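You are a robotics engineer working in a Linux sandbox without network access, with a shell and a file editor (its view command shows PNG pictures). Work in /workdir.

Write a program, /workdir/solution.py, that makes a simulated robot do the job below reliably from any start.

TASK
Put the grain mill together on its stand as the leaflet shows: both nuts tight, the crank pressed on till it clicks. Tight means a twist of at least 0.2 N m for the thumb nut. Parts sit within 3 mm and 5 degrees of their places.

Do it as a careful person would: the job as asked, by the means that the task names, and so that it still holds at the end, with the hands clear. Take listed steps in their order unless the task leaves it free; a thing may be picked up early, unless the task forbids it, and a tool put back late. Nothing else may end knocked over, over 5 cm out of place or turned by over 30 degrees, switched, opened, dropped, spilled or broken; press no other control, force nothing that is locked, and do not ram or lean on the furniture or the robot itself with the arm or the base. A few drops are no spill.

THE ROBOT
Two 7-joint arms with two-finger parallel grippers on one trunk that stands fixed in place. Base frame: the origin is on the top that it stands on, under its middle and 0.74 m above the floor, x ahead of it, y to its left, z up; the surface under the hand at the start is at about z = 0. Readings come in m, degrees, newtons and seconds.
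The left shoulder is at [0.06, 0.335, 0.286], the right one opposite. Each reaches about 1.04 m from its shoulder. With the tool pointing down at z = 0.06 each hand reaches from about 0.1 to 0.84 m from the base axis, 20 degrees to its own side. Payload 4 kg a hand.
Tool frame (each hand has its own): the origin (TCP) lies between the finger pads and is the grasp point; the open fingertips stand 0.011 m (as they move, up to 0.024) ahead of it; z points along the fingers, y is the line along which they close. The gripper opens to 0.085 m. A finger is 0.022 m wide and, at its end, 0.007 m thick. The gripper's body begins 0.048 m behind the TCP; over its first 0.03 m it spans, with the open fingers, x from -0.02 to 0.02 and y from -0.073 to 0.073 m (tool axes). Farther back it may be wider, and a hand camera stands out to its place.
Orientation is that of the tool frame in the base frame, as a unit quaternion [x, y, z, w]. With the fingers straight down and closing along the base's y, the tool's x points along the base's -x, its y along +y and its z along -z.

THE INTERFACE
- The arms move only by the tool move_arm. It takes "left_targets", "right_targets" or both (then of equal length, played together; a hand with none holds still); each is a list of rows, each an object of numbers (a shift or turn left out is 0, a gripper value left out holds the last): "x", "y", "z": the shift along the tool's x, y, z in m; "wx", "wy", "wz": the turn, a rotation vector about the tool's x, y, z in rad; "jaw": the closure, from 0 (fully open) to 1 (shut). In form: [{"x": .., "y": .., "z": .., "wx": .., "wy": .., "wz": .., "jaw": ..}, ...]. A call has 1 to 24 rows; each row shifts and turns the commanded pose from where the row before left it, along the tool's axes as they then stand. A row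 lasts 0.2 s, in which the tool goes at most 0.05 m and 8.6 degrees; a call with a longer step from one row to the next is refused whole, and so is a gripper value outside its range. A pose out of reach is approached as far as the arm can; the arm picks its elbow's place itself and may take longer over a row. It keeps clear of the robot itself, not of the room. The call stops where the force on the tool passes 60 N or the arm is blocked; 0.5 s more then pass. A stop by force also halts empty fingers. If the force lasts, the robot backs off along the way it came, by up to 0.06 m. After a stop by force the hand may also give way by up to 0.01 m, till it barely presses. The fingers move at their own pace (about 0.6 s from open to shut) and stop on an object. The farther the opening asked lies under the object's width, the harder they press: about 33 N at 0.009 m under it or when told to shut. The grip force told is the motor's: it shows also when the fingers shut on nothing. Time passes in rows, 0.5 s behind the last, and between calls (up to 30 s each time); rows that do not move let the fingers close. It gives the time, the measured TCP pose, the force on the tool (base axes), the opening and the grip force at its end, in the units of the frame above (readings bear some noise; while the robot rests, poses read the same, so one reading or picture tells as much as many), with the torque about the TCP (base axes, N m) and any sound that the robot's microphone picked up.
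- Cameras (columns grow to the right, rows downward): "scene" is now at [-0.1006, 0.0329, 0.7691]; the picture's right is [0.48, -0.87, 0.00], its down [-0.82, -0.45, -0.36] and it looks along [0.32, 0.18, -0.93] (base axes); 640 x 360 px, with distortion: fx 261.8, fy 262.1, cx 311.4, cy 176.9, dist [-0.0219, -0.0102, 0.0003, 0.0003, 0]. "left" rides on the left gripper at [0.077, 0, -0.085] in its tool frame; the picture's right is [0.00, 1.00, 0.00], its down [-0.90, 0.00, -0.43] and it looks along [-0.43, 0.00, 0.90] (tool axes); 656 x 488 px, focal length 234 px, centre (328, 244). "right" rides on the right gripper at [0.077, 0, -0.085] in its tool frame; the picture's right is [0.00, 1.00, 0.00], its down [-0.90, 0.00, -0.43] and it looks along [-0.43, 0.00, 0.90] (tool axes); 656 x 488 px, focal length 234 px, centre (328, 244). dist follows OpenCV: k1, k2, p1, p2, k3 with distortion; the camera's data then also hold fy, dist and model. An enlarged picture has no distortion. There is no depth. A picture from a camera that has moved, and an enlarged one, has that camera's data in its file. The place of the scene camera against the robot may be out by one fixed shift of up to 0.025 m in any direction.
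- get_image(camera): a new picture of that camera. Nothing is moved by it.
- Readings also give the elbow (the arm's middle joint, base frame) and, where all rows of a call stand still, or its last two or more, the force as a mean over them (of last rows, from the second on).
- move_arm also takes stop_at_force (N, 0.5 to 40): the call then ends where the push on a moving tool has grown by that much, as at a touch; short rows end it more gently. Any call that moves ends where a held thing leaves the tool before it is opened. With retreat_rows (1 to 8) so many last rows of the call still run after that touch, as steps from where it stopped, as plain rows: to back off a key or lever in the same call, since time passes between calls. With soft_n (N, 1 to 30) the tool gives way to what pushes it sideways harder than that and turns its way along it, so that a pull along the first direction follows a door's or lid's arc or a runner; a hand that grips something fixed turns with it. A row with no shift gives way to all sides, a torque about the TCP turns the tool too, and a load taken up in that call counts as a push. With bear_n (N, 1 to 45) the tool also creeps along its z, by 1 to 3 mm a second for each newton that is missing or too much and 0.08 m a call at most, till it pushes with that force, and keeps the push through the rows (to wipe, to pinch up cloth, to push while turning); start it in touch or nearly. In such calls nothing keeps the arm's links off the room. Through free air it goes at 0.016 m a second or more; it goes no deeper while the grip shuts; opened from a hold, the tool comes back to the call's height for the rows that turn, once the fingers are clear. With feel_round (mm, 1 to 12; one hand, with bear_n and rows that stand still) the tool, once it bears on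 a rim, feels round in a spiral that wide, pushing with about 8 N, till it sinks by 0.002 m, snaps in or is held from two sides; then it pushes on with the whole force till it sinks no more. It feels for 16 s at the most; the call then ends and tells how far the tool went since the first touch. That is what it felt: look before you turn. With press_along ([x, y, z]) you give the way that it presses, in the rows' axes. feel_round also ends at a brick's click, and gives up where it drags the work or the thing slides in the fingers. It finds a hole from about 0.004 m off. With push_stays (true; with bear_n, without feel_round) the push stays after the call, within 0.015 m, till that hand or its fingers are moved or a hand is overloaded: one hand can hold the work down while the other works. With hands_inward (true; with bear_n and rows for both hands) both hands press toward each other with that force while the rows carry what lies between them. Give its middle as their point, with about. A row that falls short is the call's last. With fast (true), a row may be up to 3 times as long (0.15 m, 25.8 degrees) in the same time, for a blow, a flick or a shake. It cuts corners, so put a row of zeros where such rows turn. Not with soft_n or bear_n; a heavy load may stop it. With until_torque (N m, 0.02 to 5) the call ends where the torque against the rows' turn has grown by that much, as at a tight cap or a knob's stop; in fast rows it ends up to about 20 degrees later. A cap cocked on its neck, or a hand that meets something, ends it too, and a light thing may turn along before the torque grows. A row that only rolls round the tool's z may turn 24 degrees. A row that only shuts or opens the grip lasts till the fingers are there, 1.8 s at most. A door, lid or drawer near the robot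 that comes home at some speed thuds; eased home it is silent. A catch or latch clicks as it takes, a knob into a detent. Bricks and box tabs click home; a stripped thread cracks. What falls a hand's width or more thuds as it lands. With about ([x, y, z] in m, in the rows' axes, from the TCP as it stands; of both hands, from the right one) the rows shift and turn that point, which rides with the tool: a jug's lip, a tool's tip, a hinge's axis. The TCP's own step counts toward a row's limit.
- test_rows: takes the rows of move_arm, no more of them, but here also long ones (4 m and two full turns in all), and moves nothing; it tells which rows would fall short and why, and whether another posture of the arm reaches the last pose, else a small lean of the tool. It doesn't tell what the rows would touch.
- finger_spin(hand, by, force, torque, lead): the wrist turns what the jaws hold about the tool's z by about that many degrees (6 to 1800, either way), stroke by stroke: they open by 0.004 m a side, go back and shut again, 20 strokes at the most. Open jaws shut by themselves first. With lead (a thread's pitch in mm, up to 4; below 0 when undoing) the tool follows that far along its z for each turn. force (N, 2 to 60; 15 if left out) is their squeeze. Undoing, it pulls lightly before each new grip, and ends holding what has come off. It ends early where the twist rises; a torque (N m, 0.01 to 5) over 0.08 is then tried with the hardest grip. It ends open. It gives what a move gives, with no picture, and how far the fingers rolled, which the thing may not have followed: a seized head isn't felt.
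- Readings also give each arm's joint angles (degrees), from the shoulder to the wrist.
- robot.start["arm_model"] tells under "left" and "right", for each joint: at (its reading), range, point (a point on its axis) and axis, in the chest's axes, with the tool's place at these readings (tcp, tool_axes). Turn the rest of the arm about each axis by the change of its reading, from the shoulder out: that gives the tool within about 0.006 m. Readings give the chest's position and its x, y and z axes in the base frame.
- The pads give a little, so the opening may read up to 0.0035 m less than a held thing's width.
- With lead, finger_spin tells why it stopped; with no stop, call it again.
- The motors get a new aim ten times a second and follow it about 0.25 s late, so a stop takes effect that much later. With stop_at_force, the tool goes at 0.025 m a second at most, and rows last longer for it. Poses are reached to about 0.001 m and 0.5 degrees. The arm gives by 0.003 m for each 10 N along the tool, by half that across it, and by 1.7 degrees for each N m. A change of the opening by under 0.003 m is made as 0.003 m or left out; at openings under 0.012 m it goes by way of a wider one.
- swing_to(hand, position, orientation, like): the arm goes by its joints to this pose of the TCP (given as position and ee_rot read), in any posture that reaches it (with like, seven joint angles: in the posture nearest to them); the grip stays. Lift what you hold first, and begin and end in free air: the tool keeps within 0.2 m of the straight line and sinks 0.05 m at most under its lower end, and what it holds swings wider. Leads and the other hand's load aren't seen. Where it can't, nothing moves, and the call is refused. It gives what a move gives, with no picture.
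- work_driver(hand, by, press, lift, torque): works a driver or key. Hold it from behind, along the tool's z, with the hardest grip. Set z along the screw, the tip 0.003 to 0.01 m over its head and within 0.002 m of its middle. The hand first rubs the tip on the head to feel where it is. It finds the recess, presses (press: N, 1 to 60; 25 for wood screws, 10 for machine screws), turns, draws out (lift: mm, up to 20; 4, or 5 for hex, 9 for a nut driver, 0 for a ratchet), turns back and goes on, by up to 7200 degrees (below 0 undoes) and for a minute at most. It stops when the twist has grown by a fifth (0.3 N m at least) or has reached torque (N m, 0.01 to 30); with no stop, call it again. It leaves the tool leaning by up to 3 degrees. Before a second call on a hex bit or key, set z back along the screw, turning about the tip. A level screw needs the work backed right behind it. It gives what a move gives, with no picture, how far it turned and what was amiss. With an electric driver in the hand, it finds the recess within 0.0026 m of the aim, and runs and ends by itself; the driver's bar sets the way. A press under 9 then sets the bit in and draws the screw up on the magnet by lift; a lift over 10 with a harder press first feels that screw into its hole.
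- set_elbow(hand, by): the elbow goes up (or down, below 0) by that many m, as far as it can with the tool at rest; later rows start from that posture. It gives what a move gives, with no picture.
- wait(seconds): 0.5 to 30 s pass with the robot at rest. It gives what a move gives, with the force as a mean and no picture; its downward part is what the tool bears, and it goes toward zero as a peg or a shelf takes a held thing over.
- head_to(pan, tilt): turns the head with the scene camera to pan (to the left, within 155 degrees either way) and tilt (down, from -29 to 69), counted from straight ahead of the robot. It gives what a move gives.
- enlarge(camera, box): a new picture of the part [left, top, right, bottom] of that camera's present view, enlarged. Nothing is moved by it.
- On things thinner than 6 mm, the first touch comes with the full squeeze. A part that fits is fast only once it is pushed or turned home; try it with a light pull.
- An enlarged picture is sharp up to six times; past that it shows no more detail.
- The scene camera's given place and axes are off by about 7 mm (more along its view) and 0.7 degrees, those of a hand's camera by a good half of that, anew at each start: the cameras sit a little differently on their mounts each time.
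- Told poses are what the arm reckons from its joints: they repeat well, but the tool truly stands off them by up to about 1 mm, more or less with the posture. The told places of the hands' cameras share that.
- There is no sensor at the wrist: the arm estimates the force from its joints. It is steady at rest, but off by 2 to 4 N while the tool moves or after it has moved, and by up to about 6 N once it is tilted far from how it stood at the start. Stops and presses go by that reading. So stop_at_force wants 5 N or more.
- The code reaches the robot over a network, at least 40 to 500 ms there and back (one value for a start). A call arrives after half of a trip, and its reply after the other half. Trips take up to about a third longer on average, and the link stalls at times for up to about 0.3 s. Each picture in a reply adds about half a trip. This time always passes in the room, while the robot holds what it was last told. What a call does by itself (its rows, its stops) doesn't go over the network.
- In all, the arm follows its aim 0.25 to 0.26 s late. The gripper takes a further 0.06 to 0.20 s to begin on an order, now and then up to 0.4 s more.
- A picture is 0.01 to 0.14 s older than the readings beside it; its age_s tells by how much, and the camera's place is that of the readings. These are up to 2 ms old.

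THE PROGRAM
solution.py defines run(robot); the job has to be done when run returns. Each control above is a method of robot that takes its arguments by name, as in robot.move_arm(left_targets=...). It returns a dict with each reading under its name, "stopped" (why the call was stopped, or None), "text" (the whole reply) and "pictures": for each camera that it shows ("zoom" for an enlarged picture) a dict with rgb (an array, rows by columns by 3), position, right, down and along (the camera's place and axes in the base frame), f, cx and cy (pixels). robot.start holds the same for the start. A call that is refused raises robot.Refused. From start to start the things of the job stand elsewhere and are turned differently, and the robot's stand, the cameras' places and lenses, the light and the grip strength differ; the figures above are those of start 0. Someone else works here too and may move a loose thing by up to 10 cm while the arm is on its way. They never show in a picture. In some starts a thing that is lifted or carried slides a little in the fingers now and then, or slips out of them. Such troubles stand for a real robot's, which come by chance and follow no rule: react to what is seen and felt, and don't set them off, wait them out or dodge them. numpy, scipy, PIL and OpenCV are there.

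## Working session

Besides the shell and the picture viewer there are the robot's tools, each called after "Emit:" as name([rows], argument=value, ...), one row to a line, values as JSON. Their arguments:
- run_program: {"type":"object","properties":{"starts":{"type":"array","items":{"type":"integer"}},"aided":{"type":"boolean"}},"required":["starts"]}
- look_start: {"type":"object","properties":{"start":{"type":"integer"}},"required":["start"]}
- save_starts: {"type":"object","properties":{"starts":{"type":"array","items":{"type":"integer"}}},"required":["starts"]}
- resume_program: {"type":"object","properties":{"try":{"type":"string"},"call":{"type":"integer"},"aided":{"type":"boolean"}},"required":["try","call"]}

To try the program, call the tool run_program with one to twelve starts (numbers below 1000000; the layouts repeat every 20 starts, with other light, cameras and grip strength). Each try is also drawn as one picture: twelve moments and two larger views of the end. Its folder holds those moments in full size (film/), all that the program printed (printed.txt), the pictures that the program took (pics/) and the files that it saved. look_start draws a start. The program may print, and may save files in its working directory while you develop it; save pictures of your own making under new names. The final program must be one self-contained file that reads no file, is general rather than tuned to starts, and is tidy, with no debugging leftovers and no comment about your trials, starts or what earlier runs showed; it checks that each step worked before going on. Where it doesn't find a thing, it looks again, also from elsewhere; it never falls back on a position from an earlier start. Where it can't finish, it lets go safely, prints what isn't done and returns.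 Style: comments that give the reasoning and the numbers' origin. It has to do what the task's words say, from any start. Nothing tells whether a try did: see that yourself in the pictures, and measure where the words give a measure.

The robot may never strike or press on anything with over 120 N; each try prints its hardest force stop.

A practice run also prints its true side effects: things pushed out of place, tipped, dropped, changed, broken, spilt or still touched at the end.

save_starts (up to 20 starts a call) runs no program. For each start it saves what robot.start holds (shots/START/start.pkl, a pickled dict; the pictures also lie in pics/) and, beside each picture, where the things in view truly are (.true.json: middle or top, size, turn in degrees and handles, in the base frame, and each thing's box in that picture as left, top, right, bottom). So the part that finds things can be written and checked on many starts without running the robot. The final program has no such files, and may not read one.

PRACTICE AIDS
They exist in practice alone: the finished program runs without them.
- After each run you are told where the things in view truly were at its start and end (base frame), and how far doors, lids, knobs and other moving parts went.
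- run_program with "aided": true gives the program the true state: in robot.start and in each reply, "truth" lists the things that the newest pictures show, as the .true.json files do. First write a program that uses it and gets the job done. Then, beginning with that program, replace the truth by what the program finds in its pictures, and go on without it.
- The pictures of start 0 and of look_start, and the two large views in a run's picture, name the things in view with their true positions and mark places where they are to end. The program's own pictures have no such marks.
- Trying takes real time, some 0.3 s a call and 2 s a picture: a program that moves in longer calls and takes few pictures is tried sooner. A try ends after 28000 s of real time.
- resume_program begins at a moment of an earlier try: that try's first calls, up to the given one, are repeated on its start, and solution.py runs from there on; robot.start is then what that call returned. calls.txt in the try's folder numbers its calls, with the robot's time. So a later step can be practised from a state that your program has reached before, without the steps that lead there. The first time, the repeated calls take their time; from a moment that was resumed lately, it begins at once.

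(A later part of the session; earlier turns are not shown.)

```bash
cd /workdir; cat src/70_job.py
```

```text
# ----------------------------------------------------------------------------------------------
# The job
# ----------------------------------------------------------------------------------------------

# From this height the cameras cover the bench in two rows of pictures. The box is the half of the
# view that looks most nearly straight down.
SURVEY_HEIGHT, SURVEY_BOX = 0.36, (164, 20, 492, 264)
SURVEY_PLACES = [(0.48, 0.11), (0.26, 0.11), (0.26, 0.35), (0.48, 0.35), (0.48, 0.59), (0.26, 0.59)]
TOUCH = 9.0         # N; the force reading is off by up to 4 N while the tool moves
SEATED = 1.8 * MM   # the height over its seat under which a part counts as home; the task allows 3 mm
HALF_IN = -48 * MM  # the bin, as far into its slot as the fingers can bring it
THE_STAND = Rest(STAND, period=360)


class Job:
    def __init__(self, robot):
        self.robot = robot
        self.arms = [Arm(robot, "left"), Arm(robot, "right")]
        self.bench = Bench(self.arms)

    # ---- getting about

    def rise(self, arm, height):
        if arm.aim[2, 3] < height - MM:
            arm.move(shift(z=height - arm.aim[2, 3]) @ arm.aim)

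    def park(self, arm):
        x, y = SURVEY_PLACES[-1]
        home = shift(x, y * arm.side, SURVEY_HEIGHT) @ DOWN
        if apart(arm.aim, home)[0] > 0.01:
            self.rise(arm, CEILING + 0.025)
            arm.swing(home)

    def fly(self, arm, T, posture=None):
        """Swing one arm to a high pose, with the other out of its way."""
        for other in self.arms:
            if other is not arm:
                self.park(other)
        self.rise(arm, CEILING + 0.025)
        return arm.swing(T, posture)

    def go_over(self, arm, stations):
        """Swing to over the first station that the robot does reach."""
        for station in stations[:3]:
            if self.fly(arm, station.above, station.posture) and arm.reaches(station.T):
                return station
            self.check_grip(arm)
            self.bench.barred.append((arm, station.T))
        raise Mishap(f"the {arm.name} arm doesn't get there")

    # ---- finding things

    def sweep(self, arm, places):
        """Pictures of the bench from over each (x, y) place that the arm reaches."""
        arm.jaw(FULL_OPENING)
        return [arm.enlarged(SURVEY_BOX) for x, y in places if self.fly(arm, shift(x, y, SURVEY_HEIGHT) @ DOWN)]

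    def survey(self):
        """Find the stand, set the cameras by it, and find the parts and whatever else stands about."""
        bench, own, views = self.bench, {}, {}
        for arm in self.arms:
            self.park(arm)
        for arm in self.arms:
            arm.jaw(FULL_OPENING)
            own[arm] = arm.look_at(fingertips(arm.opening), arm.T, 15 * MM)
            views[arm] = self.sweep(arm, [(x, y * arm.side) for x, y in SURVEY_PLACES[::-1]])
            # The near row shows mostly bare bench.
            arm.white = np.median(np.vstack([v.rgb[::4, ::4].reshape(-1, 3) for v in views[arm] if v.eye[0] < 0.3]), axis=0)
            for view in views[arm]:
                view.bench = arm.white
        overview = [v for arm in self.arms for v in views[arm]]
        found = THE_STAND.find(overview, np.array([0.35, 0.0]), count=3)
        if not found or found[0][0] < 0.3:
            raise Mishap("the stand isn't in sight")
        stand = found[0][1]
        for arm in self.arms[::-1]:
            views[arm] = [own[arm]] + views[arm] + self.circle(arm, stand)
        bench.stand = calibrate(views, stand)
        # Big parts first: they are the surest, and their places are then ruled out for the small ones.
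        spindle = bench.part("spindle")
        for part in sorted(bench.parts + [bench.holder], key=lambda p: -p.shape.size.prod()):
            if part is not spindle:
                self.identify(part, overview, bench.stand[:3, 3], part.rests[1:] if part.name == "crank" else part.rests[:1])
        bench.relief = map_relief(overview, bench.things() + [(ROBOT, np.eye(4))])

    def circle(self, arm, stand):
        """Views of the stand with the hand turned three ways, from as near as the arm gets."""
        views, shoulder = [], arm.chain.points[0, :2]
        for yaw in (0, 120, 240):
            for share in (1, 0.9, 0.8, 0.7):
                place = shoulder + share * (apply(stand, (-0.02, 0, 0))[:2] - shoulder)
                if self.fly(arm, shift(*place, 0.29) @ turn("z", yaw) @ DOWN):
                    views.append(arm.look_at(STAND, stand, 12 * MM))
                    break
        return views

    def identify(self, part, views, near, rests):
        """Take the best likeness of a part in the views as its place. Tells whether there is one."""
        bench = self.bench
        others = bench.things(part)
        taken = [(apply(T, shape.middle), shape.size[:2].min() / 2) for shape, T in others]

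        def merit(score, T):
            # The parts lie together, and a place that has failed a close look counts less each time.
            place = apply(T, part.shape.middle)
            return score / (1 + (np.linalg.norm(place - near) / 0.9) ** 2) * 0.6 ** sum(np.linalg.norm(place - p) < 8 * MM for p in part.not_at)

        found = [(merit(score, T), T, rest) for rest in rests for score, T in rest.find(views, near, others, taken) if score > 0.35]
        if found:
            _, part.T, part.rest = max(found, key=lambda f: f[0])
            if part is bench.holder:
                bench.part("spindle").T = part.T @ IN_HOLDER
        return bool(found)

    def search(self, part):
        """Look for a part round where it was last, and then all over the bench."""
        bench = self.bench
        near = bench.stand[:3, 3] if part.last is None else part.last
        x, y = np.clip(near[0] + 0.06, 0.26, 0.48), near[1]
        views = []
        rounds = [[(x, y - 0.06), (x, y + 0.06)], [(x, y * side) for side in (1, -1) for x, y in SURVEY_PLACES]]
        for places in rounds:
            for place in places:
                views += self.sweep(self.arms[0 if place[1] > 0 else 1], [place])
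            if self.identify(part, views, near, part.rests):
                footprint = np.zeros(BENCH.shape, np.float32)
                stamp(footprint, BENCH, part.shape, part.T)
                bench.relief[grown(footprint, 4) > 0] = 0
                return
        raise Mishap(f"the {part} isn't in sight")

    def spot(self, arm, part, reach):
        """Look at a part that should lie within `reach` of where it was seen, and correct its pose."""
        bench = self.bench
        thing = bench.holder if part.name == "spindle" else part
        view = arm.look_at(thing.shape, thing.T, reach)
        others = [t for t in bench.things(part, part.T[:3, 3]) if t[1] is not thing.T]
        T, score = thing.rest.judge(view, thing.T, reach, others, spin=2)
        if score < 0.25:
            thing.T, thing.last = None, apply(thing.T, thing.shape.middle)
            thing.not_at.append(thing.last)
            self.search(thing)
            raise Mishap(f"the {part} wasn't where it had been seen")
        thing.T = T
        if thing is not part:
            part.T = fit([view], SPINDLE, T @ IN_HOLDER, (0.5 * MM, 0.5 * MM, 0.2 * MM, 1.5, 1.5, 0), 4 * MM, [(HOLDER, T)], T @ IN_HOLDER)[0]

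    # ---- handling parts

    def take(self, part, plan):
        arm, hold = plan.arm, plan.hold
        station = self.go_over(arm, plan.picks)
        arm.jaw(hold.width + 2 * GAP)
        planned = part.T
        grip = inv(planned) @ station.T
        # Look from high up and again from close by: the part may be moved while the arm is on its way.
        over = apply(planned, part.shape.hull)[:, 2].max() + 15 * MM - apply(station.T, hand_points(hold.width))[:, 2].min()
        for reach, lift in ((15 * MM, over), (6 * MM, 0)):
            self.spot(arm, part, reach)
            if np.greater(apart(part.T, planned), (6 * MM, 5)).any():
                raise Mishap(f"the {part} has moved")
            if lift:
                stopped = arm.move(shift(z=station.above[2, 3] - station.T[2, 3]) @ part.T @ grip, shift(z=lift) @ part.T @ grip)
            else:
                stopped = arm.move_exactly(shift(z=over - 10 * MM) @ part.T @ grip) or arm.move(part.T @ grip, pace=4 * MM, stop_at_force=TOUCH)
            if stopped:
                raise Mishap(f"the hand met something on its way to the {part}")
        arm.jaw(0)
        if not hold.fits(arm.opening):
            closed_to = arm.opening
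            arm.jaw(hold.width + 2 * GAP)
            raise Mishap(f"the jaws closed to {closed_to / MM:.0f} mm on the {part}")
        arm.grasp = Grasp(part, plan)
        self.note_grasp(arm, part.T[2, 3])
        part.T = None
        self.go(arm, shift(z=20 * MM) @ arm.aim, pace=5 * MM)

    def note_grasp(self, arm, level):
        """Measure how a part sits in the hand while it still rests on a known level: one picture tells
        its place well only where its height is known."""
        grasp, shape = arm.grasp, arm.grasp.part.shape
        arm.rest()
        T = arm.T @ grasp.T
        T = shift(z=level - T[2, 3]) @ T
        view = arm.look_at(shape, T, 5 * MM)
        T = fit([view], shape, T, (MM, 0.3 * MM, 0, 0, 0, 1 if grasp.part.rest.period else 0), 2 * MM, frame=arm.T @ grasp.pads)[0]
        grasp.T = grasp.seen = inv(arm.T) @ T
        grasp.seen, grasp.agreement = self.in_hand(arm, view, MM)

    def in_hand(self, arm, view, reach):
        """The held part's pose in the tool frame by a view. The pads leave it free to slide and turn between them."""
        grasp = arm.grasp
        T, agreement = fit([view], grasp.part.shape, arm.T @ grasp.seen, (2 * MM, 0.3 * MM, 2 * MM, 0.5, 3, 0.5), reach, frame=arm.T @ grasp.pads)
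        return inv(arm.T) @ T, agreement

    def gauge(self, arm):
        """Look whether the part has slid in the fingers, and allow for it."""
        grasp, shape = arm.grasp, arm.grasp.part.shape
        arm.rest()
        self.check_grip(arm)
        view = arm.look_at(shape, arm.T @ grasp.seen, 6 * MM)
        seen, agreement = self.in_hand(arm, view, 4 * MM)
        before, now = (view.project(apply(arm.T @ T, shape.hull)) for T in (grasp.seen, seen))
        slid = np.linalg.norm(now - before, axis=1).mean() / view.scale(arm.T[:3, 3])
        if slid > 0.6 * MM:
            grasp.T, grasp.seen = seen @ inv(grasp.seen) @ grasp.T, seen
        return slid, agreement

    def check_grip(self, arm):
        grasp = arm.grasp
        if grasp and not grasp.hold.fits(arm.opening):
            arm.rested = False
            arm.rest()      # jaws that have lost their hold take about half a second to shut
            if arm.opening > 1.2 * MM:
                raise Mishap(f"the {grasp.part} hangs askew in the fingers")
            grasp.part.last, arm.grasp = apply(arm.T @ grasp.T, grasp.part.shape.middle), None
            raise Mishap(f"the {grasp.part} slipped out")

    def go(self, arm, *goals, exactly=False, **how):
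        """Move with a part in the hand. Tells why the move stopped, or None."""
        stopped = (arm.move_exactly if exactly else arm.move)(*goals, **how)
        self.check_grip(arm)
        return stopped

    def carry(self, arm, stations):
        """Carry the part to over the first station that the robot does reach."""
        for station in stations[:3]:
            for way in self.bench.ways(arm, station.T)[:3]:
                if arm.reaches(*way, station.T):
                    if self.go(arm, *way, pace=0.05):
                        raise Mishap(f"the {arm.grasp.part} met something on its way")
                    return station
        self.go(arm, shift(z=max(0, stations[0].above[2, 3] - arm.aim[2, 3])) @ arm.aim)
        return self.go_over(arm, stations)

    def let_go(self, arm):
        """Open the jaws a little, so that they touch nothing else, and draw the hand up."""
        arm.grasp = None
        arm.jaw(arm.opening + 2 * RELEASE_GAP)
        arm.move(*[shift(z=z * MM) @ arm.aim for z in (5, 12, 25, 45)])

    def set_down(self, arm, stations, grip, rest):
        """Put the held part on the bench at one of the stations."""
        grasp = arm.grasp
        goal = self.carry(arm, stations).T @ inv(grip)
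        self.gauge(arm)
        self.go(arm, shift(z=10 * MM) @ goal @ inv(grasp.T), pace=10 * MM)
        self.go(arm, shift(z=-4 * MM) @ goal @ inv(grasp.T), pace=2 * MM, stop_at_force=TOUCH)
        self.press(arm, 6)
        grasp.part.T, grasp.part.rest = goal, rest
        self.let_go(arm)

    def put_back(self, arm):
        """Free the hand of a part that didn't go on: set it down at a free spot, as it was taken."""
        part, bench, grip = arm.grasp.part, self.bench, inv(arm.grasp.T)
        points = hand_points(arm.opening, arm.opening + 2 * RELEASE_GAP)
        for spot in itertools.islice(bench.free_spots(part), 8):
            goals = [shift(*spot) @ turn("z", h) @ part.rest.poses[0] for h in range(0, 360, 15)]
            # The pads may have slid down on the part, so they get 2 mm of grace over the bench.
            stations = bench.stations([shift(z=2 * MM) @ T @ grip for T in goals], points, bench.terrain(spot),
                                      carrying_height(part.shape, goals[0], grip))[arm]
            if stations:
                self.set_down(arm, stations, grip, part.rest)
                part.T = shift(z=-2 * MM) @ part.T
                return
        raise Mishap(f"there is no room to put the {part} down")

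    def press(self, arm, force, way=-UP, **how):
        """Push with a force for a second or two. Gives what was heard."""
        arm.send([{}] * 8, bear_n=force, press_along=(arm.aim[:3, :3].T @ way).tolist(), **how)
        arm.aim = arm.T
        self.check_grip(arm)
        return str(arm.reply.get("heard"))

    # ---- putting parts on

    def mounted(self, but=None):
        return [(p.shape, p.T) for p in self.bench.parts if p.mounted and p is not but]

    def sight_stand(self, arm):
        """The stand's pose as this camera sees it from here. The arm's own small errors then drop out,
        since the part in the hand is measured from the same place."""
        stand, grasp = self.bench.stand, arm.grasp
        view = arm.look(apply(stand, STAND.solids[1].hull()), 8 * MM)
        return fit([view], STAND, stand, (0.6 * MM, 0.6 * MM, 0, 0, 0, 0.1), 2.5 * MM,
                   self.mounted() + [(grasp.part.shape, arm.T @ grasp.T)], stand @ shift(z=DECK * MM))[0]

    def sight_spindle(self, arm, stand):
        """How far the spindle's top lies from over its foot. It leans as far as the play in its bush allows."""
        spindle = self.bench.part("spindle")
        upright, top = stand @ spindle.seat, np.array([[0, 0, SPINDLE.size[2]]])
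        view = arm.look(apply(upright, top), 16 * MM)
        others = self.mounted(spindle) + [(arm.grasp.part.shape, arm.T @ arm.grasp.T)]
        leans = [(0, 0)] + [(r * np.cos(a), r * np.sin(a)) for r, n in ((1.5, 6), (3, 12)) for a in np.arange(n) * 2 * np.pi / n]
        fits = [fit([view], SPINDLE, upright @ turn("x", a) @ turn("y", b), (0.4 * MM, 0.4 * MM, 0, 1, 1, 0), 2 * MM, others, upright)
                for a, b in leans]
        return (apply(max(fits, key=lambda f: f[1])[0], top) - apply(upright, top))[0] * (1, 1, 0)

    def sight_posts(self, arm, stand):
        """How far the tops of the posts that the part goes on lie from where they should."""
        part = arm.grasp.part
        posts = [p for p in POSTS if p.T[1, 3] * part.seat[1, 3] >= 0]
        view = arm.look(apply(stand, [p.T[:3, 3] + POST_TOP * MM * UP for p in posts]), 14 * MM)
        seen = fit([view], Shape(*posts), stand, (MM, MM, 0, 0, 0, 0), 3 * MM, self.mounted() + [(part.shape, arm.T @ arm.grasp.T)], stand)[0]
        return seen[:3, 3] - stand[:3, 3]

    def line_up(self, arm, station, seat):
        """Hold the part over its seat and look. Gives the part's poses at its gates, and its seat as seen from there."""
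        grasp, part, stand = arm.grasp, arm.grasp.part, self.bench.stand
        lift = max(part.gates.values()) + 10 * MM - part.seat[2, 3]
        hover = shift(z=lift) @ seat
        if "bore" not in list(part.gates)[:1]:
            # The spindle or post would hide under the part, so the hand waits a little farther from its camera.
            hover = shift(*-unit(station.T[:3, 0] * (1, 1, 0)) * (part.shape.size[1] / 2 + 14 * MM)) @ hover
            hover[2, 3] = SPINDLE_TOP * MM + 10 * MM
        tool = hover @ inv(grasp.T)
        if arm.aim[2, 3] < tool[2, 3]:
            self.go(arm, shift(z=tool[2, 3] - arm.aim[2, 3]) @ arm.aim, tool, pace=10 * MM)
        elif self.go(arm, shift(z=arm.aim[2, 3] - tool[2, 3]) @ tool, tool, pace=5 * MM, stop_at_force=TOUCH):
            raise Mishap(f"the {part} met something on its way down")
        self.gauge(arm)
        seen = self.sight_stand(arm)
        seat, gates = seen @ inv(stand) @ seat, []
        for gate, height in part.gates.items():
            off = {"spindle": self.sight_spindle, "posts": self.sight_posts}[gate](arm, seen) if gate != "bore" else np.zeros(3)
            gates.append(shift(*off + (height - part.seat[2, 3]) * UP) @ seat)
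        return gates, seat

    def lower(self, arm, gates, seat):
        """Thread the part through its gates and lower it till it touches."""
        grip = inv(arm.grasp.T)
        self.go(arm, shift(z=(arm.aim @ arm.grasp.T)[2, 3] - gates[0][2, 3]) @ gates[0] @ grip, shift(z=4 * MM) @ gates[0] @ grip,
                exactly=True, pace=10 * MM)
        legs = []
        for gate, after in zip(gates, gates[1:] + [seat]):
            depth = gate[2, 3] - after[2, 3]
            legs.append((shift(z=-min(5 * MM, depth / 2)) @ gate, 2 * MM))
            if depth > 15 * MM:
                legs += [(shift(z=depth / 2) @ after, 5 * MM), (shift(z=4 * MM) @ after, 5 * MM)]
        rows = []
        for T, pace in legs + [(shift(z=-3 * MM) @ seat, 2 * MM)]:
            rows += arm.rows([T @ grip], pace)
            arm.aim = T @ grip
        arm.send(rows, stop_at_force=TOUCH)
        arm.aim = arm.T
        self.check_grip(arm)

    def thread(self, part, plan, depth):
        """Carry a part over and lower it to within `depth` of its seat. Gives its seat."""
        arm = plan.arm
        station = self.carry(arm, plan.places)
        for attempt in range(3):
            gates, seat = self.line_up(arm, station, station.T @ inv(plan.grip))
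            self.lower(arm, gates, seat)
            for how in (dict(force=12), dict(force=20, feel_round=2 + attempt), dict(force=30)):
                self.press(arm, **how)
                high = (arm.T @ arm.grasp.T)[2, 3] - seat[2, 3]
                if high < depth:
                    return seat
                # The loose spindle would only follow a hand that feels round on its top.
                if "spindle" in part.gates and high > gates[0][2, 3] - seat[2, 3] - 2 * MM:
                    break
        raise Mishap(f"the {part} stays {high / MM:.0f} mm over its seat")

    def inspect(self, arm, part, seat):
        """Look at a part that was let go on the stand. Gives how high over its seat it appears, and how well it shows."""
        view = arm.look_at(part.shape, seat, 8 * MM)
        T, agreement = fit([view], part.shape, seat, (0.5 * MM, 0.5 * MM, 3 * MM, 1, 1, 1 if part.rests[0].period else 0), 4 * MM,
                           self.mounted(part) + [(STAND, self.bench.stand)])
        return T[2, 3] - seat[2, 3], agreement

    def put_on(self, part, plan):
        seat = self.thread(part, plan, SEATED)
        self.let_go(plan.arm)
        self.inspect(plan.arm, part, seat)
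        return seat

    def slide_in(self, part, plan):
        """The bin: carry it half into its slot, set it down, and push it home by its knob."""
        arm, grasp = plan.arm, plan.arm.grasp
        before = shift(x=-90 * MM - HALF_IN)      # its back end then lies 5 mm short of the slot
        self.carry(arm, [Station(s.cost, self.bench.stand @ before @ inv(self.bench.stand) @ s.T, s.above, s.posture) for s in plan.places])
        seat = self.bench.stand @ part.seat
        half_in = seat @ shift(x=HALF_IN)
        self.gauge(arm)
        self.go(arm, half_in @ before @ shift(z=10 * MM) @ inv(grasp.T), pace=10 * MM)
        self.go(arm, half_in @ before @ shift(z=-3 * MM) @ inv(grasp.T), pace=2 * MM, stop_at_force=TOUCH)
        # Let it settle level on the plate, whatever it did in the fingers.
        self.press(arm, 6)
        arm.jaw(arm.opening + 2 * RELEASE_GAP)
        arm.jaw(0)
        self.check_grip(arm)
        grasp.T = inv(arm.T) @ shift(*((arm.T @ grasp.T)[:3, 3] - seat[:3, 3])) @ seat
        self.note_grasp(arm, seat[2, 3])
        grip = inv(grasp.T)
        self.go(arm, half_in @ before @ shift(z=2.5 * MM) @ grip, exactly=True)
        if self.go(arm, half_in @ shift(z=2.5 * MM) @ grip, pace=4 * MM, stop_at_force=TOUCH):
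            self.go(arm, half_in @ before @ shift(z=2.5 * MM) @ grip)
            raise Mishap("the bin caught in its slot")
        self.go(arm, half_in @ shift(z=-0.5 * MM) @ grip, pace=2 * MM, stop_at_force=TOUCH)
        self.let_go(arm)
        push = seat @ shift(-59.6 * MM - PAD * MM, 0, 20 * MM + tip_ahead(0)) @ turn("z", 0 if arm.aim[0, 0] < 0 else 180) @ DOWN
        arm.jaw(0)
        arm.move(shift(x=HALF_IN - 10 * MM, z=0.05) @ push)
        arm.move(shift(x=HALF_IN - 10 * MM) @ push, pace=5 * MM, stop_at_force=TOUCH)
        arm.move(shift(x=-8 * MM) @ push, pace=4 * MM, stop_at_force=TOUCH)
        arm.move(shift(x=12 * MM) @ push, pace=1.5 * MM, stop_at_force=TOUCH)
        self.press(arm, 10, seat[:3, 0])
        print("bin pushed to", (inv(push) @ arm.T)[:3, 3] / MM)
        arm.move(shift(x=-8 * MM) @ arm.aim, shift(x=-8 * MM, z=0.05) @ arm.aim)
        return seat

    def screw_on(self, part, plan):
        arm = plan.arm
        seat = self.thread(part, plan, 8 * MM)
        held, arm.grasp = arm.grasp.T, None
        for _ in range(8):
            reply = arm.read(self.robot.finger_spin(hand=arm.name, by=1800, force=15, torque=0.35, lead=1.0))
            print((arm.T @ held)[2, 3], {k: v for k, v in reply.items() if k in ("stopped", "fingers rolled", "strokes", "heard")})
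            if reply["stopped"]:
                break
        arm.aim, arm.rested = arm.T, False
        self.let_go(arm)
        self.inspect(arm, part, seat)
        return seat

    def press_on(self, part, plan):
        arm = plan.arm
        seat = self.thread(part, plan, 9 * MM)
        self.let_go(arm)
        self.inspect(arm, part, seat)
        push = seat @ shift(z=17 * MM + tip_ahead(0)) @ inv(shift(*plan.grip[:3, 3])) @ plan.grip
        arm.jaw(0)
        arm.move(shift(z=12 * MM) @ push)
        arm.move(shift(z=-3 * MM) @ push, pace=2 * MM, stop_at_force=TOUCH)
        for force in (15, 30, 45):
            print(force, self.press(arm, force), (arm.T[:3, 3] - push[:3, 3]) / MM)
        arm.move(shift(z=45 * MM) @ push)
        arm.jaw(FULL_OPENING)
        self.inspect(arm, part, seat)
        return seat

    def mount(self, part):
        bench = self.bench
        seat = bench.stand @ part.seat @ shift(x=HALF_IN if part.name == "flour bin" else 0)
        how = {"bin": self.slide_in, "nut": self.screw_on, "crank": self.press_on}.get(part.name.split()[-1], self.put_on)
        for _ in range(10):
            try:
                for arm in self.arms:
                    if arm.grasp:
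                        self.put_back(arm)
                if part.T is None:
                    self.search(part)
                plan, rest = bench.route(part, part.rests[0].alike(seat))
                self.take(part, plan)
                if rest:
                    self.set_down(plan.arm, plan.places, plan.grip, rest)
                else:
                    part.T, part.mounted = how(part, plan), True
                    return
            except Mishap as mishap:
                print(f"Trying anew: {mishap}.")
        raise Mishap(f"the {part} isn't on")


def run(robot):
    job = Job(robot)
    try:
        job.survey()
        for part in job.bench.parts:
            job.mount(part)
    except Mishap as mishap:
        print(f"Not done: {mishap}.")
    for arm in job.arms:
        job.park(arm)
```

```bash
cd /workdir; cat dev/hook.py dev/lg.sh dev/build.sh dev/dd.py dev/dumps.py dev/ed.py dev/dv.py; ls runs; ls runs/017* | head -30; df -h /workdir | tail -1
```

```text
# ======== development logging (not part of the solution) ========
import pickle, time, zlib, resource
np.set_printoptions(precision=1, suppress=True, linewidth=200)
_LOG = open('dev.txt', 'w'); _N = [0]; _CLOCK = [0.0]; _CALLS = [0]; _IN = []; _W = [0]; _Q = [0]; _TRUTH = [[]]; _LAST = [None, None]; _SURVEY = []
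def _say(*a):
    print(f'[{_CALLS[0]:3d} {_CLOCK[0]:4.0f}]', *a, file=_LOG, flush=True)
def _d(A, B):
    return f'{(B[:3,3]-A[:3,3])/MM} {np.degrees(log_rot(B[:3,:3]@A[:3,:3].T))}'
_vinit = View.__init__
def _vi(s, picture, *a, **k):
    _vinit(s, picture, *a, **k); s.meta = {k: v for k, v in picture.items() if k != 'rgb'}; s.call = len(_SURVEY)
View.__init__ = _vi
def _nm(s): return next((k for k, v in globals().items() if v is s and k.isupper()), None)
def _dump(tag, view, shape, T0, T, others, **kw):
    _N[0] += 1
    pickle.dump(dict(tag=tag, pic=view.meta, call=view.call, camT=view.T, bench=view.bench, shape=_nm(shape), T0=T0, T=T, others=[(_nm(s), P) for s, P in others if _nm(s)],
                     tool=view.covers[0][1] if view.covers else None, opening=_W[0], truth=_TRUTH[0], **kw), open(f'v{_N[0]:03d}.pkl', 'wb'))
    return f'v{_N[0]:03d}'
def _wrap(cls, name, before=None, after=None):
    f = getattr(cls, name, None)
    if f is None: return
    def g(self, *a, **k):
        _IN.append(name)
        try:
            if before: before(self, *a, **k)
            r = f(self, *a, **k)
            if after: after(self, r, *a, **k)
            return r
        except Mishap as e:
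            if not getattr(e, 'said', 0): e.said = 1; _say('MISHAP in', '/'.join(_IN[1:]), e)
            raise
        finally: _IN.pop()
    setattr(cls, name, g)
_NAMES = {'flour bin': BIN, 'bush': BUSH, 'spindle': SPINDLE, 'spacer': SPACER, 'cone burr': CONE, 'burr housing': HOUSING, 'ring burr': RING_BURR, 'hopper': HOPPER,
          'bridge': BRIDGE, 'setting ring': SETTING_RING, 'thumb nut': NUT, 'crank': CRANK}
def _true(shape, T):
    m = apply(T, shape.middle)
    c = [t for t in _TRUTH[0] if _NAMES.get(t['name']) is shape]
    if not c: return ''
    t = min(c, key=lambda t: np.linalg.norm(m - t['centre']))
    return f" err {(m - t['centre']) / MM} lean {lean(T):.1f}/{t['tilt']}"
_fit = fit
def fit(views, shape, T, freedom, reach, others=(), frame=None):
    r = _fit(views, shape, T, freedom, reach, others, frame)
    if _IN and 'identify' not in _IN and 'survey' not in _IN and _IN[-1] != 'judge':
        if _IN[-1] == 'sight_spindle':
            if _LAST[0] is None or r[1] > _LAST[0][0][1]: _LAST[0] = (r, views[0], T, others, frame)
        else: _say('   fit', _IN[-1][:11], _d(T, r[0]), f'{r[1]:.2f}', _dump(_IN[-1], views[0], shape, T, r[0], others, score=r[1], freedom=freedom, reach=reach, frame=frame), _true(shape, r[0]))
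    return r
def _sighted(job, r, *a):
    (T, score), view, T0, others, frame = _LAST[0]; _LAST[0] = None
    _say('   spindle top', r / MM, f'{score:.2f}', _dump('sight_spindle', view, SPINDLE, frame, T, others, score=score), _true(SPINDLE, T))
_wrap(Job, 'sight_spindle', None, _sighted)
def _judged(self, r, view, T, reach, others=(), spin=0):
    if 'identify' not in _IN and 'survey' not in _IN:
        _say('   judge', _d(T, r[0]), f'{r[1]:.2f}', _dump('judge', view, self.shape, T, r[0], others, score=r[1], reach=reach), _true(self.shape, r[0]))
_wrap(Rest, 'judge', None, _judged)
def _read(self, r, reply):
    _CLOCK[0] = reply.get('clock', _CLOCK[0]); _W[0] = self.opening
    if reply.get('stopped') or reply.get('heard'):
        _say('   stop:', str(reply.get('stopped'))[:70].replace('stopped in ', '').replace('the force on the tool changed', 'TOUCH'), '| F', self.force, 'z %.1f' % (self.T[2, 3] / MM),
             {k[-20:]: v for k, v in reply.items() if not k.startswith(('left', 'right', 'chest', 'head', 'pictures', 'text', 'clock', 'stopped', 'arm_model', 'truth'))})
_wrap(Arm, 'read', None, _read)
for _n in ('spot', 'note_grasp', 'in_hand', 'sight_stand', 'sight_posts', 'set_down', 'put_on', 'slide_in', 'screw_on', 'press_on', 'inspect', 'line_up', 'thread', 'check_grip'):
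    _wrap(Job, _n)
_wrap(Job, 'gauge', None, lambda s, r, arm: _say('   gauge', None if r is None else 'slid %.2f agreement %.2f' % (r[0] / MM, r[1]), _true(arm.grasp.part.shape, arm.T @ arm.grasp.T)))
def _mounting(job, p):
    _say('==', p, 'MB', resource.getrusage(resource.RUSAGE_SELF).ru_maxrss // 1024); b = job.bench
    st = dict(job.robot.start); st['pictures'] = {n: dict(st['pictures'][n], rgb=np.zeros((488, 656, 3), np.uint8)) for n in ('left', 'right')}
    state = dict(start=st, arms=[(a.camera, a.offset, a.white, a.aim) for a in job.arms], stand=b.stand, relief=b.relief.astype(np.float16), calls=_CALLS[0],
                 parts=[(q.T, q.rests.index(q.rest), q.mounted) for q in b.parts + [b.holder]])
    open(f'state{_CALLS[0]}.bin', 'wb').write(zlib.compress(pickle.dumps(state)))
_wrap(Job, 'mount', _mounting)
_RESUME = None
_mount, _survey = Job.mount, Job.survey
def _mount2(job, p):
    if not p.mounted: return _mount(job, p)
def _survey2(job):
    if not _RESUME: return _survey(job)
    s, b = _RESUME, job.bench
    for a, (cam, off, w, aim) in zip(job.arms, s['arms']):
        a.camera, a.offset, a.white, a.aim = cam, off, w, aim; a.read(job.robot._r.start)
    b.stand, b.relief = s['stand'], s['relief'].astype(np.float32); _CALLS[0] = s['calls']
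    for q, (T, r, m) in zip(b.parts + [b.holder], s['parts']): q.T, q.rest, q.mounted = T, q.rests[r], m
Job.mount, Job.survey = _mount2, _survey2
_enl = Arm.enlarged
def _enl2(arm, box):
    v = _enl(arm, box); _SURVEY.append(dict(call=v.call, arm=arm.name, tool=arm.T, camT=v.T, opening=arm.opening, white=arm.white, stack=list(_IN), truth=_TRUTH[0]))
    pickle.dump(_SURVEY, open('views.pkl', 'wb')); return v
Arm.enlarged = _enl2
_wrap(Job, 'search', lambda s, p, *a, **k: _say(' search', p, p.last is not None and p.last / MM))
_wrap(Job, 'put_back', lambda s, arm: _say(' put back'))
_wrap(Job, 'take', None, lambda s, r, p, plan: _say(' taken, opening %.1f' % (plan.arm.opening / MM)))
_wrap(Job, 'carry', None, lambda s, r, arm, *a: _say(' carried, z %.0f' % ((arm.T @ arm.grasp.T)[2, 3] / MM), 'tool', arm.T[:3, 3] / MM))
_wrap(Job, 'lower', None, lambda s, r, arm, gates, seat: _say(' lowered to', ((arm.T @ arm.grasp.T)[:3, 3] - seat[:3, 3]) / MM) or _LAST.__setitem__(1, seat))
_wrap(Job, 'press', None, lambda s, r, arm, *a, **k: _say(' pressed', a[:1], k, ((arm.T @ arm.grasp.T)[:3, 3] - _LAST[1][:3, 3]) / MM if arm.grasp and 'thread' in _IN else arm.T[:3, 3] / MM, 'F', arm.force, r))
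_wrap(Job, 'identify', None, lambda s, r, p, *a, **k: _say(' identify', p, r and (apply(p.T, p.shape.middle) / MM, p.rests.index(p.rest)), r and _true(p.shape, p.T)))
_wrap(Job, 'survey', None, lambda s, r: _say('stand', s.bench.stand[:3, 3] / MM, '%.2f' % heading(s.bench.stand[:, 0]), [(a.camera[:3, 3] / MM, a.offset / MM) for a in s.arms]))
_wrap(Bench, 'route', None, lambda s, r, p, *a: _say(' route', r[0].arm.name, 'tilt %.0f' % attitude(r[0].hold.T)[1], 'pick %.1f place %.1f' % (r[0].picks[0].cost, r[0].places[0].cost), 'via spot' if r[1] else ''))
_wrap(Arm, 'swing', None, lambda s, r, T, *a: r or _say('   no swing', s.name, T[:3, 3] / MM))
_wrap(Arm, 'reaches', None, lambda s, r, *T: r or _say('   no reach', s.name, T[-1][:3, 3] / MM, _Q[1][:300]))
_Q.append('')
class _Counter:
    def __init__(s, r): s._r = r
    def __getattr__(s, n):
        f = getattr(s._r, n)
        if n == 'start' and _RESUME: return _RESUME['start']
        if n in ('start', 'Refused'): return f
        def g(**k):
            try: r = f(**k)
            except s._r.Refused as e:
                _say('   REFUSED', n, str(e)[:200]); raise
            if r.get('truth'): _TRUTH[0] = r['truth'] if isinstance(r['truth'], list) else r['truth']['things']
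            _CALLS[0] += 1; _Q[0] = [r.get(h + '_joint angles') for h in ('left', 'right')]; _Q[1] = r['text']
            return r
        return g
_run = run
def run(robot):
    _run(_Counter(robot))
#!/bin/bash
# lg.sh RUN from to
sed -n "/$2/,/$3/p" /workdir/runs/$1/dev.txt | cut -c1-160 | grep -v "fit in_hand\|identify\|carried\|sight_stand" | sed 's/ lean / /; s/-0\. /0 /g; s/ 0\. / 0 /g; s/  */ /g'
#!/bin/bash
cd /workdir; cat src/*.py $([ "$1" = clean ] || echo dev/hook.py) $2 > solution.py; python3 -m py_compile solution.py && rm -rf __pycache__
exec(open('/workdir/dev/dumps.py').read().split("if __name__")[0])
import zlib
def state(run,k=0): return pickle.loads(zlib.decompress(open(sorted(glob.glob(f'/workdir/runs/{run}/state*.bin'),key=lambda f:int(f.split('state')[-1][:-4]))[k],'rb').read()))
def dumps(runs,tags,names=None):
    for run in runs:
        V=pickle.load(open(f'/workdir/runs/{run}/views.pkl','rb')); st=state(run); last=None
        for f in sorted(glob.glob(f'/workdir/runs/{run}/v[0-9]*.pkl')):
            d=pickle.load(open(f,'rb'))
            if d['tag'] not in tags or names and d['shape'] not in names or d['call']==last: continue
            last=d['call']; d=load(f,None); d['arm']=V[d['call']]['arm']; d['stack']=V[d['call']]['stack']; d['offset']=st['arms'][d['arm']=='right'][1]
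            d['key']=run.split('start')[1]+d['arm'][0].upper(); d['id']=d['key']+f[-7:-4]; d['run']=run
            yield d
def runs(*n): return sorted(os.path.basename(r) for k in n for r in glob.glob(f'/workdir/runs/{k:03d}_start*'))
exec(open('/workdir/dev/dv.py').read())
def zooms(r): return sorted(glob.glob(r+'/pics/*_zoom.png'),key=lambda f:int(os.path.basename(f).split('_')[0]))
def load(run,n):
    d=pickle.load(open(glob.glob(f'/workdir/runs/{run}*/v{int(n):03d}.pkl')[0] if n is not None else run,'rb'))
    pic=dict(d['pic']); pic['rgb']=cv2.imdecode(pic['rgb'],1) if 'rgb' in pic else np.array(Image.open(zooms(os.path.dirname(run))[d['call']]).convert('RGB'))
    v=View(pic,None,d['bench']); v.T=d['camT']
    if d['tool'] is not None: v.covers=[(fingers(d['opening']),d['tool'])]
    d['view']=v; d['name']=d['shape']
    d['shape']=globals()[d['shape']] if d['shape'] else (LOADED_HOLDER.shape if d['tag']=='judge' else Shape(*POSTS))
    d['others']=[(globals()[s],T) for s,T in d['others']]
    return d
def draw(d,plain=False):
    v=d['view']; im=(255*(v.rgb/255.)**0.7).astype(np.uint8)
    if not plain:
        tr=Trace(v,d['shape'],d['T'],2,d['others'],spacing=9); o,w=tr.match()
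        for p,oo,ww in zip(tr.at,o,w):
            cv2.circle(im,tuple(np.round(p*4).astype(int)),7,(0,255,0) if abs(oo)<1.3 and ww>0.3 else (255,0,255),-1,cv2.LINE_AA,2)
    return im
if __name__=='__main__':
    ims=[];L=[];run=None
    for a in sys.argv[1:]:
        if '_' in a: run=a+'/' if False else a; continue
        d=pickle.load(open(f'/workdir/runs/{run}/v{int(a.rstrip("p")):03d}.pkl','rb')); d=load(f'/workdir/runs/{run}/v{int(a.rstrip("p")):03d}.pkl',None)
        ims.append(draw(d,a.endswith('p'))); L.append(f"{run[-7:]} {a} {d['tag']} {d['score']:.2f}")
    n=len(ims); grid(ims,min(n,3 if n<=6 else 4),cell=(440,330) if n<=6 else (340,253),rot=False,labels=L)
def ed(f,*pairs):
    p='/workdir/src/'+f if '/' not in f else '/workdir/'+f; s=open(p).read()
    for a,b in zip(pairs[::2],pairs[1::2]):
        if isinstance(a,tuple):
            i=s.index(a[0]); j=s.index(a[1],i) if a[1] else len(s); s=s[:i]+b+s[j:]
        else:
            assert s.count(a)==1,(s.count(a),a); s=s.replace(a,b)
    open(p,'w').write(s)
import glob, json, pickle, sys, os, time
ROOT='/workdir/'
def load_src(upto='99'):
    return ''.join(open(f).read() for f in sorted(glob.glob(ROOT+'src/*.py')) if os.path.basename(f)[:2]<=upto)
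exec(compile(load_src(os.environ.get('UPTO','89')),'src','exec'))
np.set_printoptions(precision=4,suppress=True,linewidth=200)
from PIL import Image
def loadpic(path):
    d=json.load(open(path[:-4]+'.json'))
    for k in ('position','right','down','along'): d[k]=np.array(d[k])
    d['rgb']=np.array(Image.open(path).convert('RGB'))
    return d
def told(p): return pose(Rotation.from_matrix(np.column_stack([p['right'],p['down'],p['along']])).as_matrix(),p['position'])
def overlay(view, things, k=2, gamma=0.7, crop=None):
    im=cv2.resize((255*(view.rgb/255.)**gamma).astype(np.uint8),None,fx=k,fy=k,interpolation=cv2.INTER_CUBIC)
    pts=[]
    for shape,T in things:
        tr=Trace(view,shape,T,2,others=[t for t in things if t[0] is not shape or t[1] is not T],spacing=5)
        o,w=tr.match()
        for p,oo,ww in zip(tr.at,o,w):
            col=(0,255,0) if abs(oo)<1 and ww>0.3 else (255,0,255)
            cv2.circle(im,tuple(np.round(((p+.5)*k-.5)*4).astype(int)),4,col,-1,cv2.LINE_AA,2)
        pts.append(tr.at)
    if crop:
        p=np.vstack(pts)*k
        if len(p):
            lo=np.maximum(p.min(0)-20,0).astype(int);hi=(p.max(0)+20).astype(int)
            im=im[lo[1]:hi[1],lo[0]:hi[0]]
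    return im
def grid(ims,cols,out='/tmp/m.png',cell=None,rot=True,labels=None):
    if cell:
        ims=[cv2.resize(i,None,fx=min(cell[0]/i.shape[1],cell[1]/i.shape[0]),fy=min(cell[0]/i.shape[1],cell[1]/i.shape[0]),interpolation=cv2.INTER_AREA) for i in ims]
    h=max(i.shape[0] for i in ims);w=max(i.shape[1] for i in ims)
    W=np.zeros((h*((len(ims)+cols-1)//cols),w*cols,3),np.uint8)
    for n,i in enumerate(ims):
        i=np.ascontiguousarray(i[::-1,::-1] if rot else i)
        if labels: cv2.putText(i,str(labels[n]),(3,13),0,0.45,(255,255,0),1,cv2.LINE_AA)
        W[n//cols*h:n//cols*h+i.shape[0],n%cols*w:n%cols*w+i.shape[1]]=i
    cv2.imwrite(out,W[...,::-1])

def fit_dims(make, dims, views, Ts, free, cam_prior=(0.001,0.004), reaches=(8,5,3,2,2), groups=None, others=(), verbose=True, T0=None):
    """free dims + per-view object pose correction (in the camera frame)."""
    dims=dict(dims); corr=[np.zeros(6) for _ in views]
    Ts=[T.copy() for T in Ts]; T0=T0 or [T.copy() for T in Ts]
    groups=list(range(len(views))) if groups is None else groups
    Ts=[Ts[groups.index(g)] for g in groups]
    for reach in reaches:
        sh=make(**dims); data=[]
        for v,T in zip(views,Ts):
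            tr=Trace(v,sh,T,reach,others,spacing=5); o,w=tr.match()
            step=5/v.scale(apply(T,sh.middle)); eye=apply(inv(T),v.eye)
            base=sh.edges(eye,step)[0]; D=[]
            for k in free:
                for eps in (1e-5,-1e-5):
                    d2=dict(dims); d2[k]+=eps
                    p=make(**d2).edges(eye,step)[0]
                    if len(p)==len(base): break
                D.append(((p-base)/eps)[tr.keep])
            data.append((tr,o,w,np.array(D).reshape(len(free),len(o),3)))
        nf=len(free); x=np.zeros(nf+6*(max(groups)+1))
        for it in range(6):
            H=np.zeros((len(x),len(x)));g=np.zeros(len(x)); allr=[]
            for i,(v,T,(tr,o,w,D)) in enumerate(zip(views,Ts,data)):
                def res(y):
                    loc=tr.local+np.tensordot(y[:nf],D,1)
                    return ((v.project(apply(T@twist(y[nf:]),loc))-tr.at)*tr.normal).sum(1)-o
                idx=np.r_[np.arange(nf),nf+6*groups[i]+np.arange(6)]
                y=x[idx]; r=res(y)
                J=np.column_stack([(res(y+1e-6*e)-r)/1e-6 for e in np.eye(len(y))])
                c=max(reach/3,0.6); ww=w/(1+(r/c)**2)**2/ (0.5**2*6)
                H[np.ix_(idx,idx)]+=J.T@(J*ww[:,None]); g[idx]+=J.T@(ww*r)
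                cur=inv(T0[i])@T@twist(y[nf:]); e=np.r_[cur[:3,3],log_rot(cur[:3,:3])]
                pw=1/np.repeat(cam_prior,3)**2 if len(cam_prior)==2 else 1/np.array(cam_prior)**2
                H[idx[nf:],idx[nf:]]+=pw; g[idx[nf:]]+=pw*e
                allr.append(r[w>0.4])
            H[np.arange(nf),np.arange(nf)]+=1/2.0**2; g[:nf]+=x[:nf]/2.0**2
            x-=np.linalg.solve(H,g)
        for k,d in zip(free,x[:nf]): dims[k]+=d
        Ts=[T@twist(x[nf+6*groups[i]:nf+6*groups[i]+6]) for i,T in enumerate(Ts)]
    sd=np.sqrt(np.diag(np.linalg.inv(H)))[:nf]
    if verbose:
        print(', '.join(f'{k}={dims[k]:.2f}(±{s:.2f})' for k,s in zip(free,sd)))
        print('med res',[round(float(np.median(abs(r))),2) for r in allr])
    return dims,Ts
002_start0
003_start0
004_start0
005_start0
006_start0
007_start0
008_start0
008_start1
008_start2
008_start3
008_start4
008_start5
008_start6
008_start7
008_start8
008_start9
009_start10
009_start11
009_start12
009_start13
009_start14
009_start15
009_start16
009_start17
009_start18
009_start19
010_start0
011_start0
012_start0
013_start0
014_start0
014_start1
014_start2
015_start0
016_start0
016_start2
016_start3
016_start4
016_start5
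016_start6
017_start0
017_start1
017_start3
017_start5
runs/017_start0:
calls.txt
dev.txt
film
film.png
pics
printed.txt
solution.py
state108.bin
state142.bin
state175.bin
state209.bin
state244.bin
state278.bin
state310.bin
state445.bin
state480.bin
state516.bin
state553.bin
state586.bin
state619.bin
state66.bin
v001.pkl
v002.pkl
v003.pkl
v004.pkl
v005.pkl
v006.pkl
v007.pkl
v008.pkl
/dev/vda        252G  3.0G   79G   4% /
```

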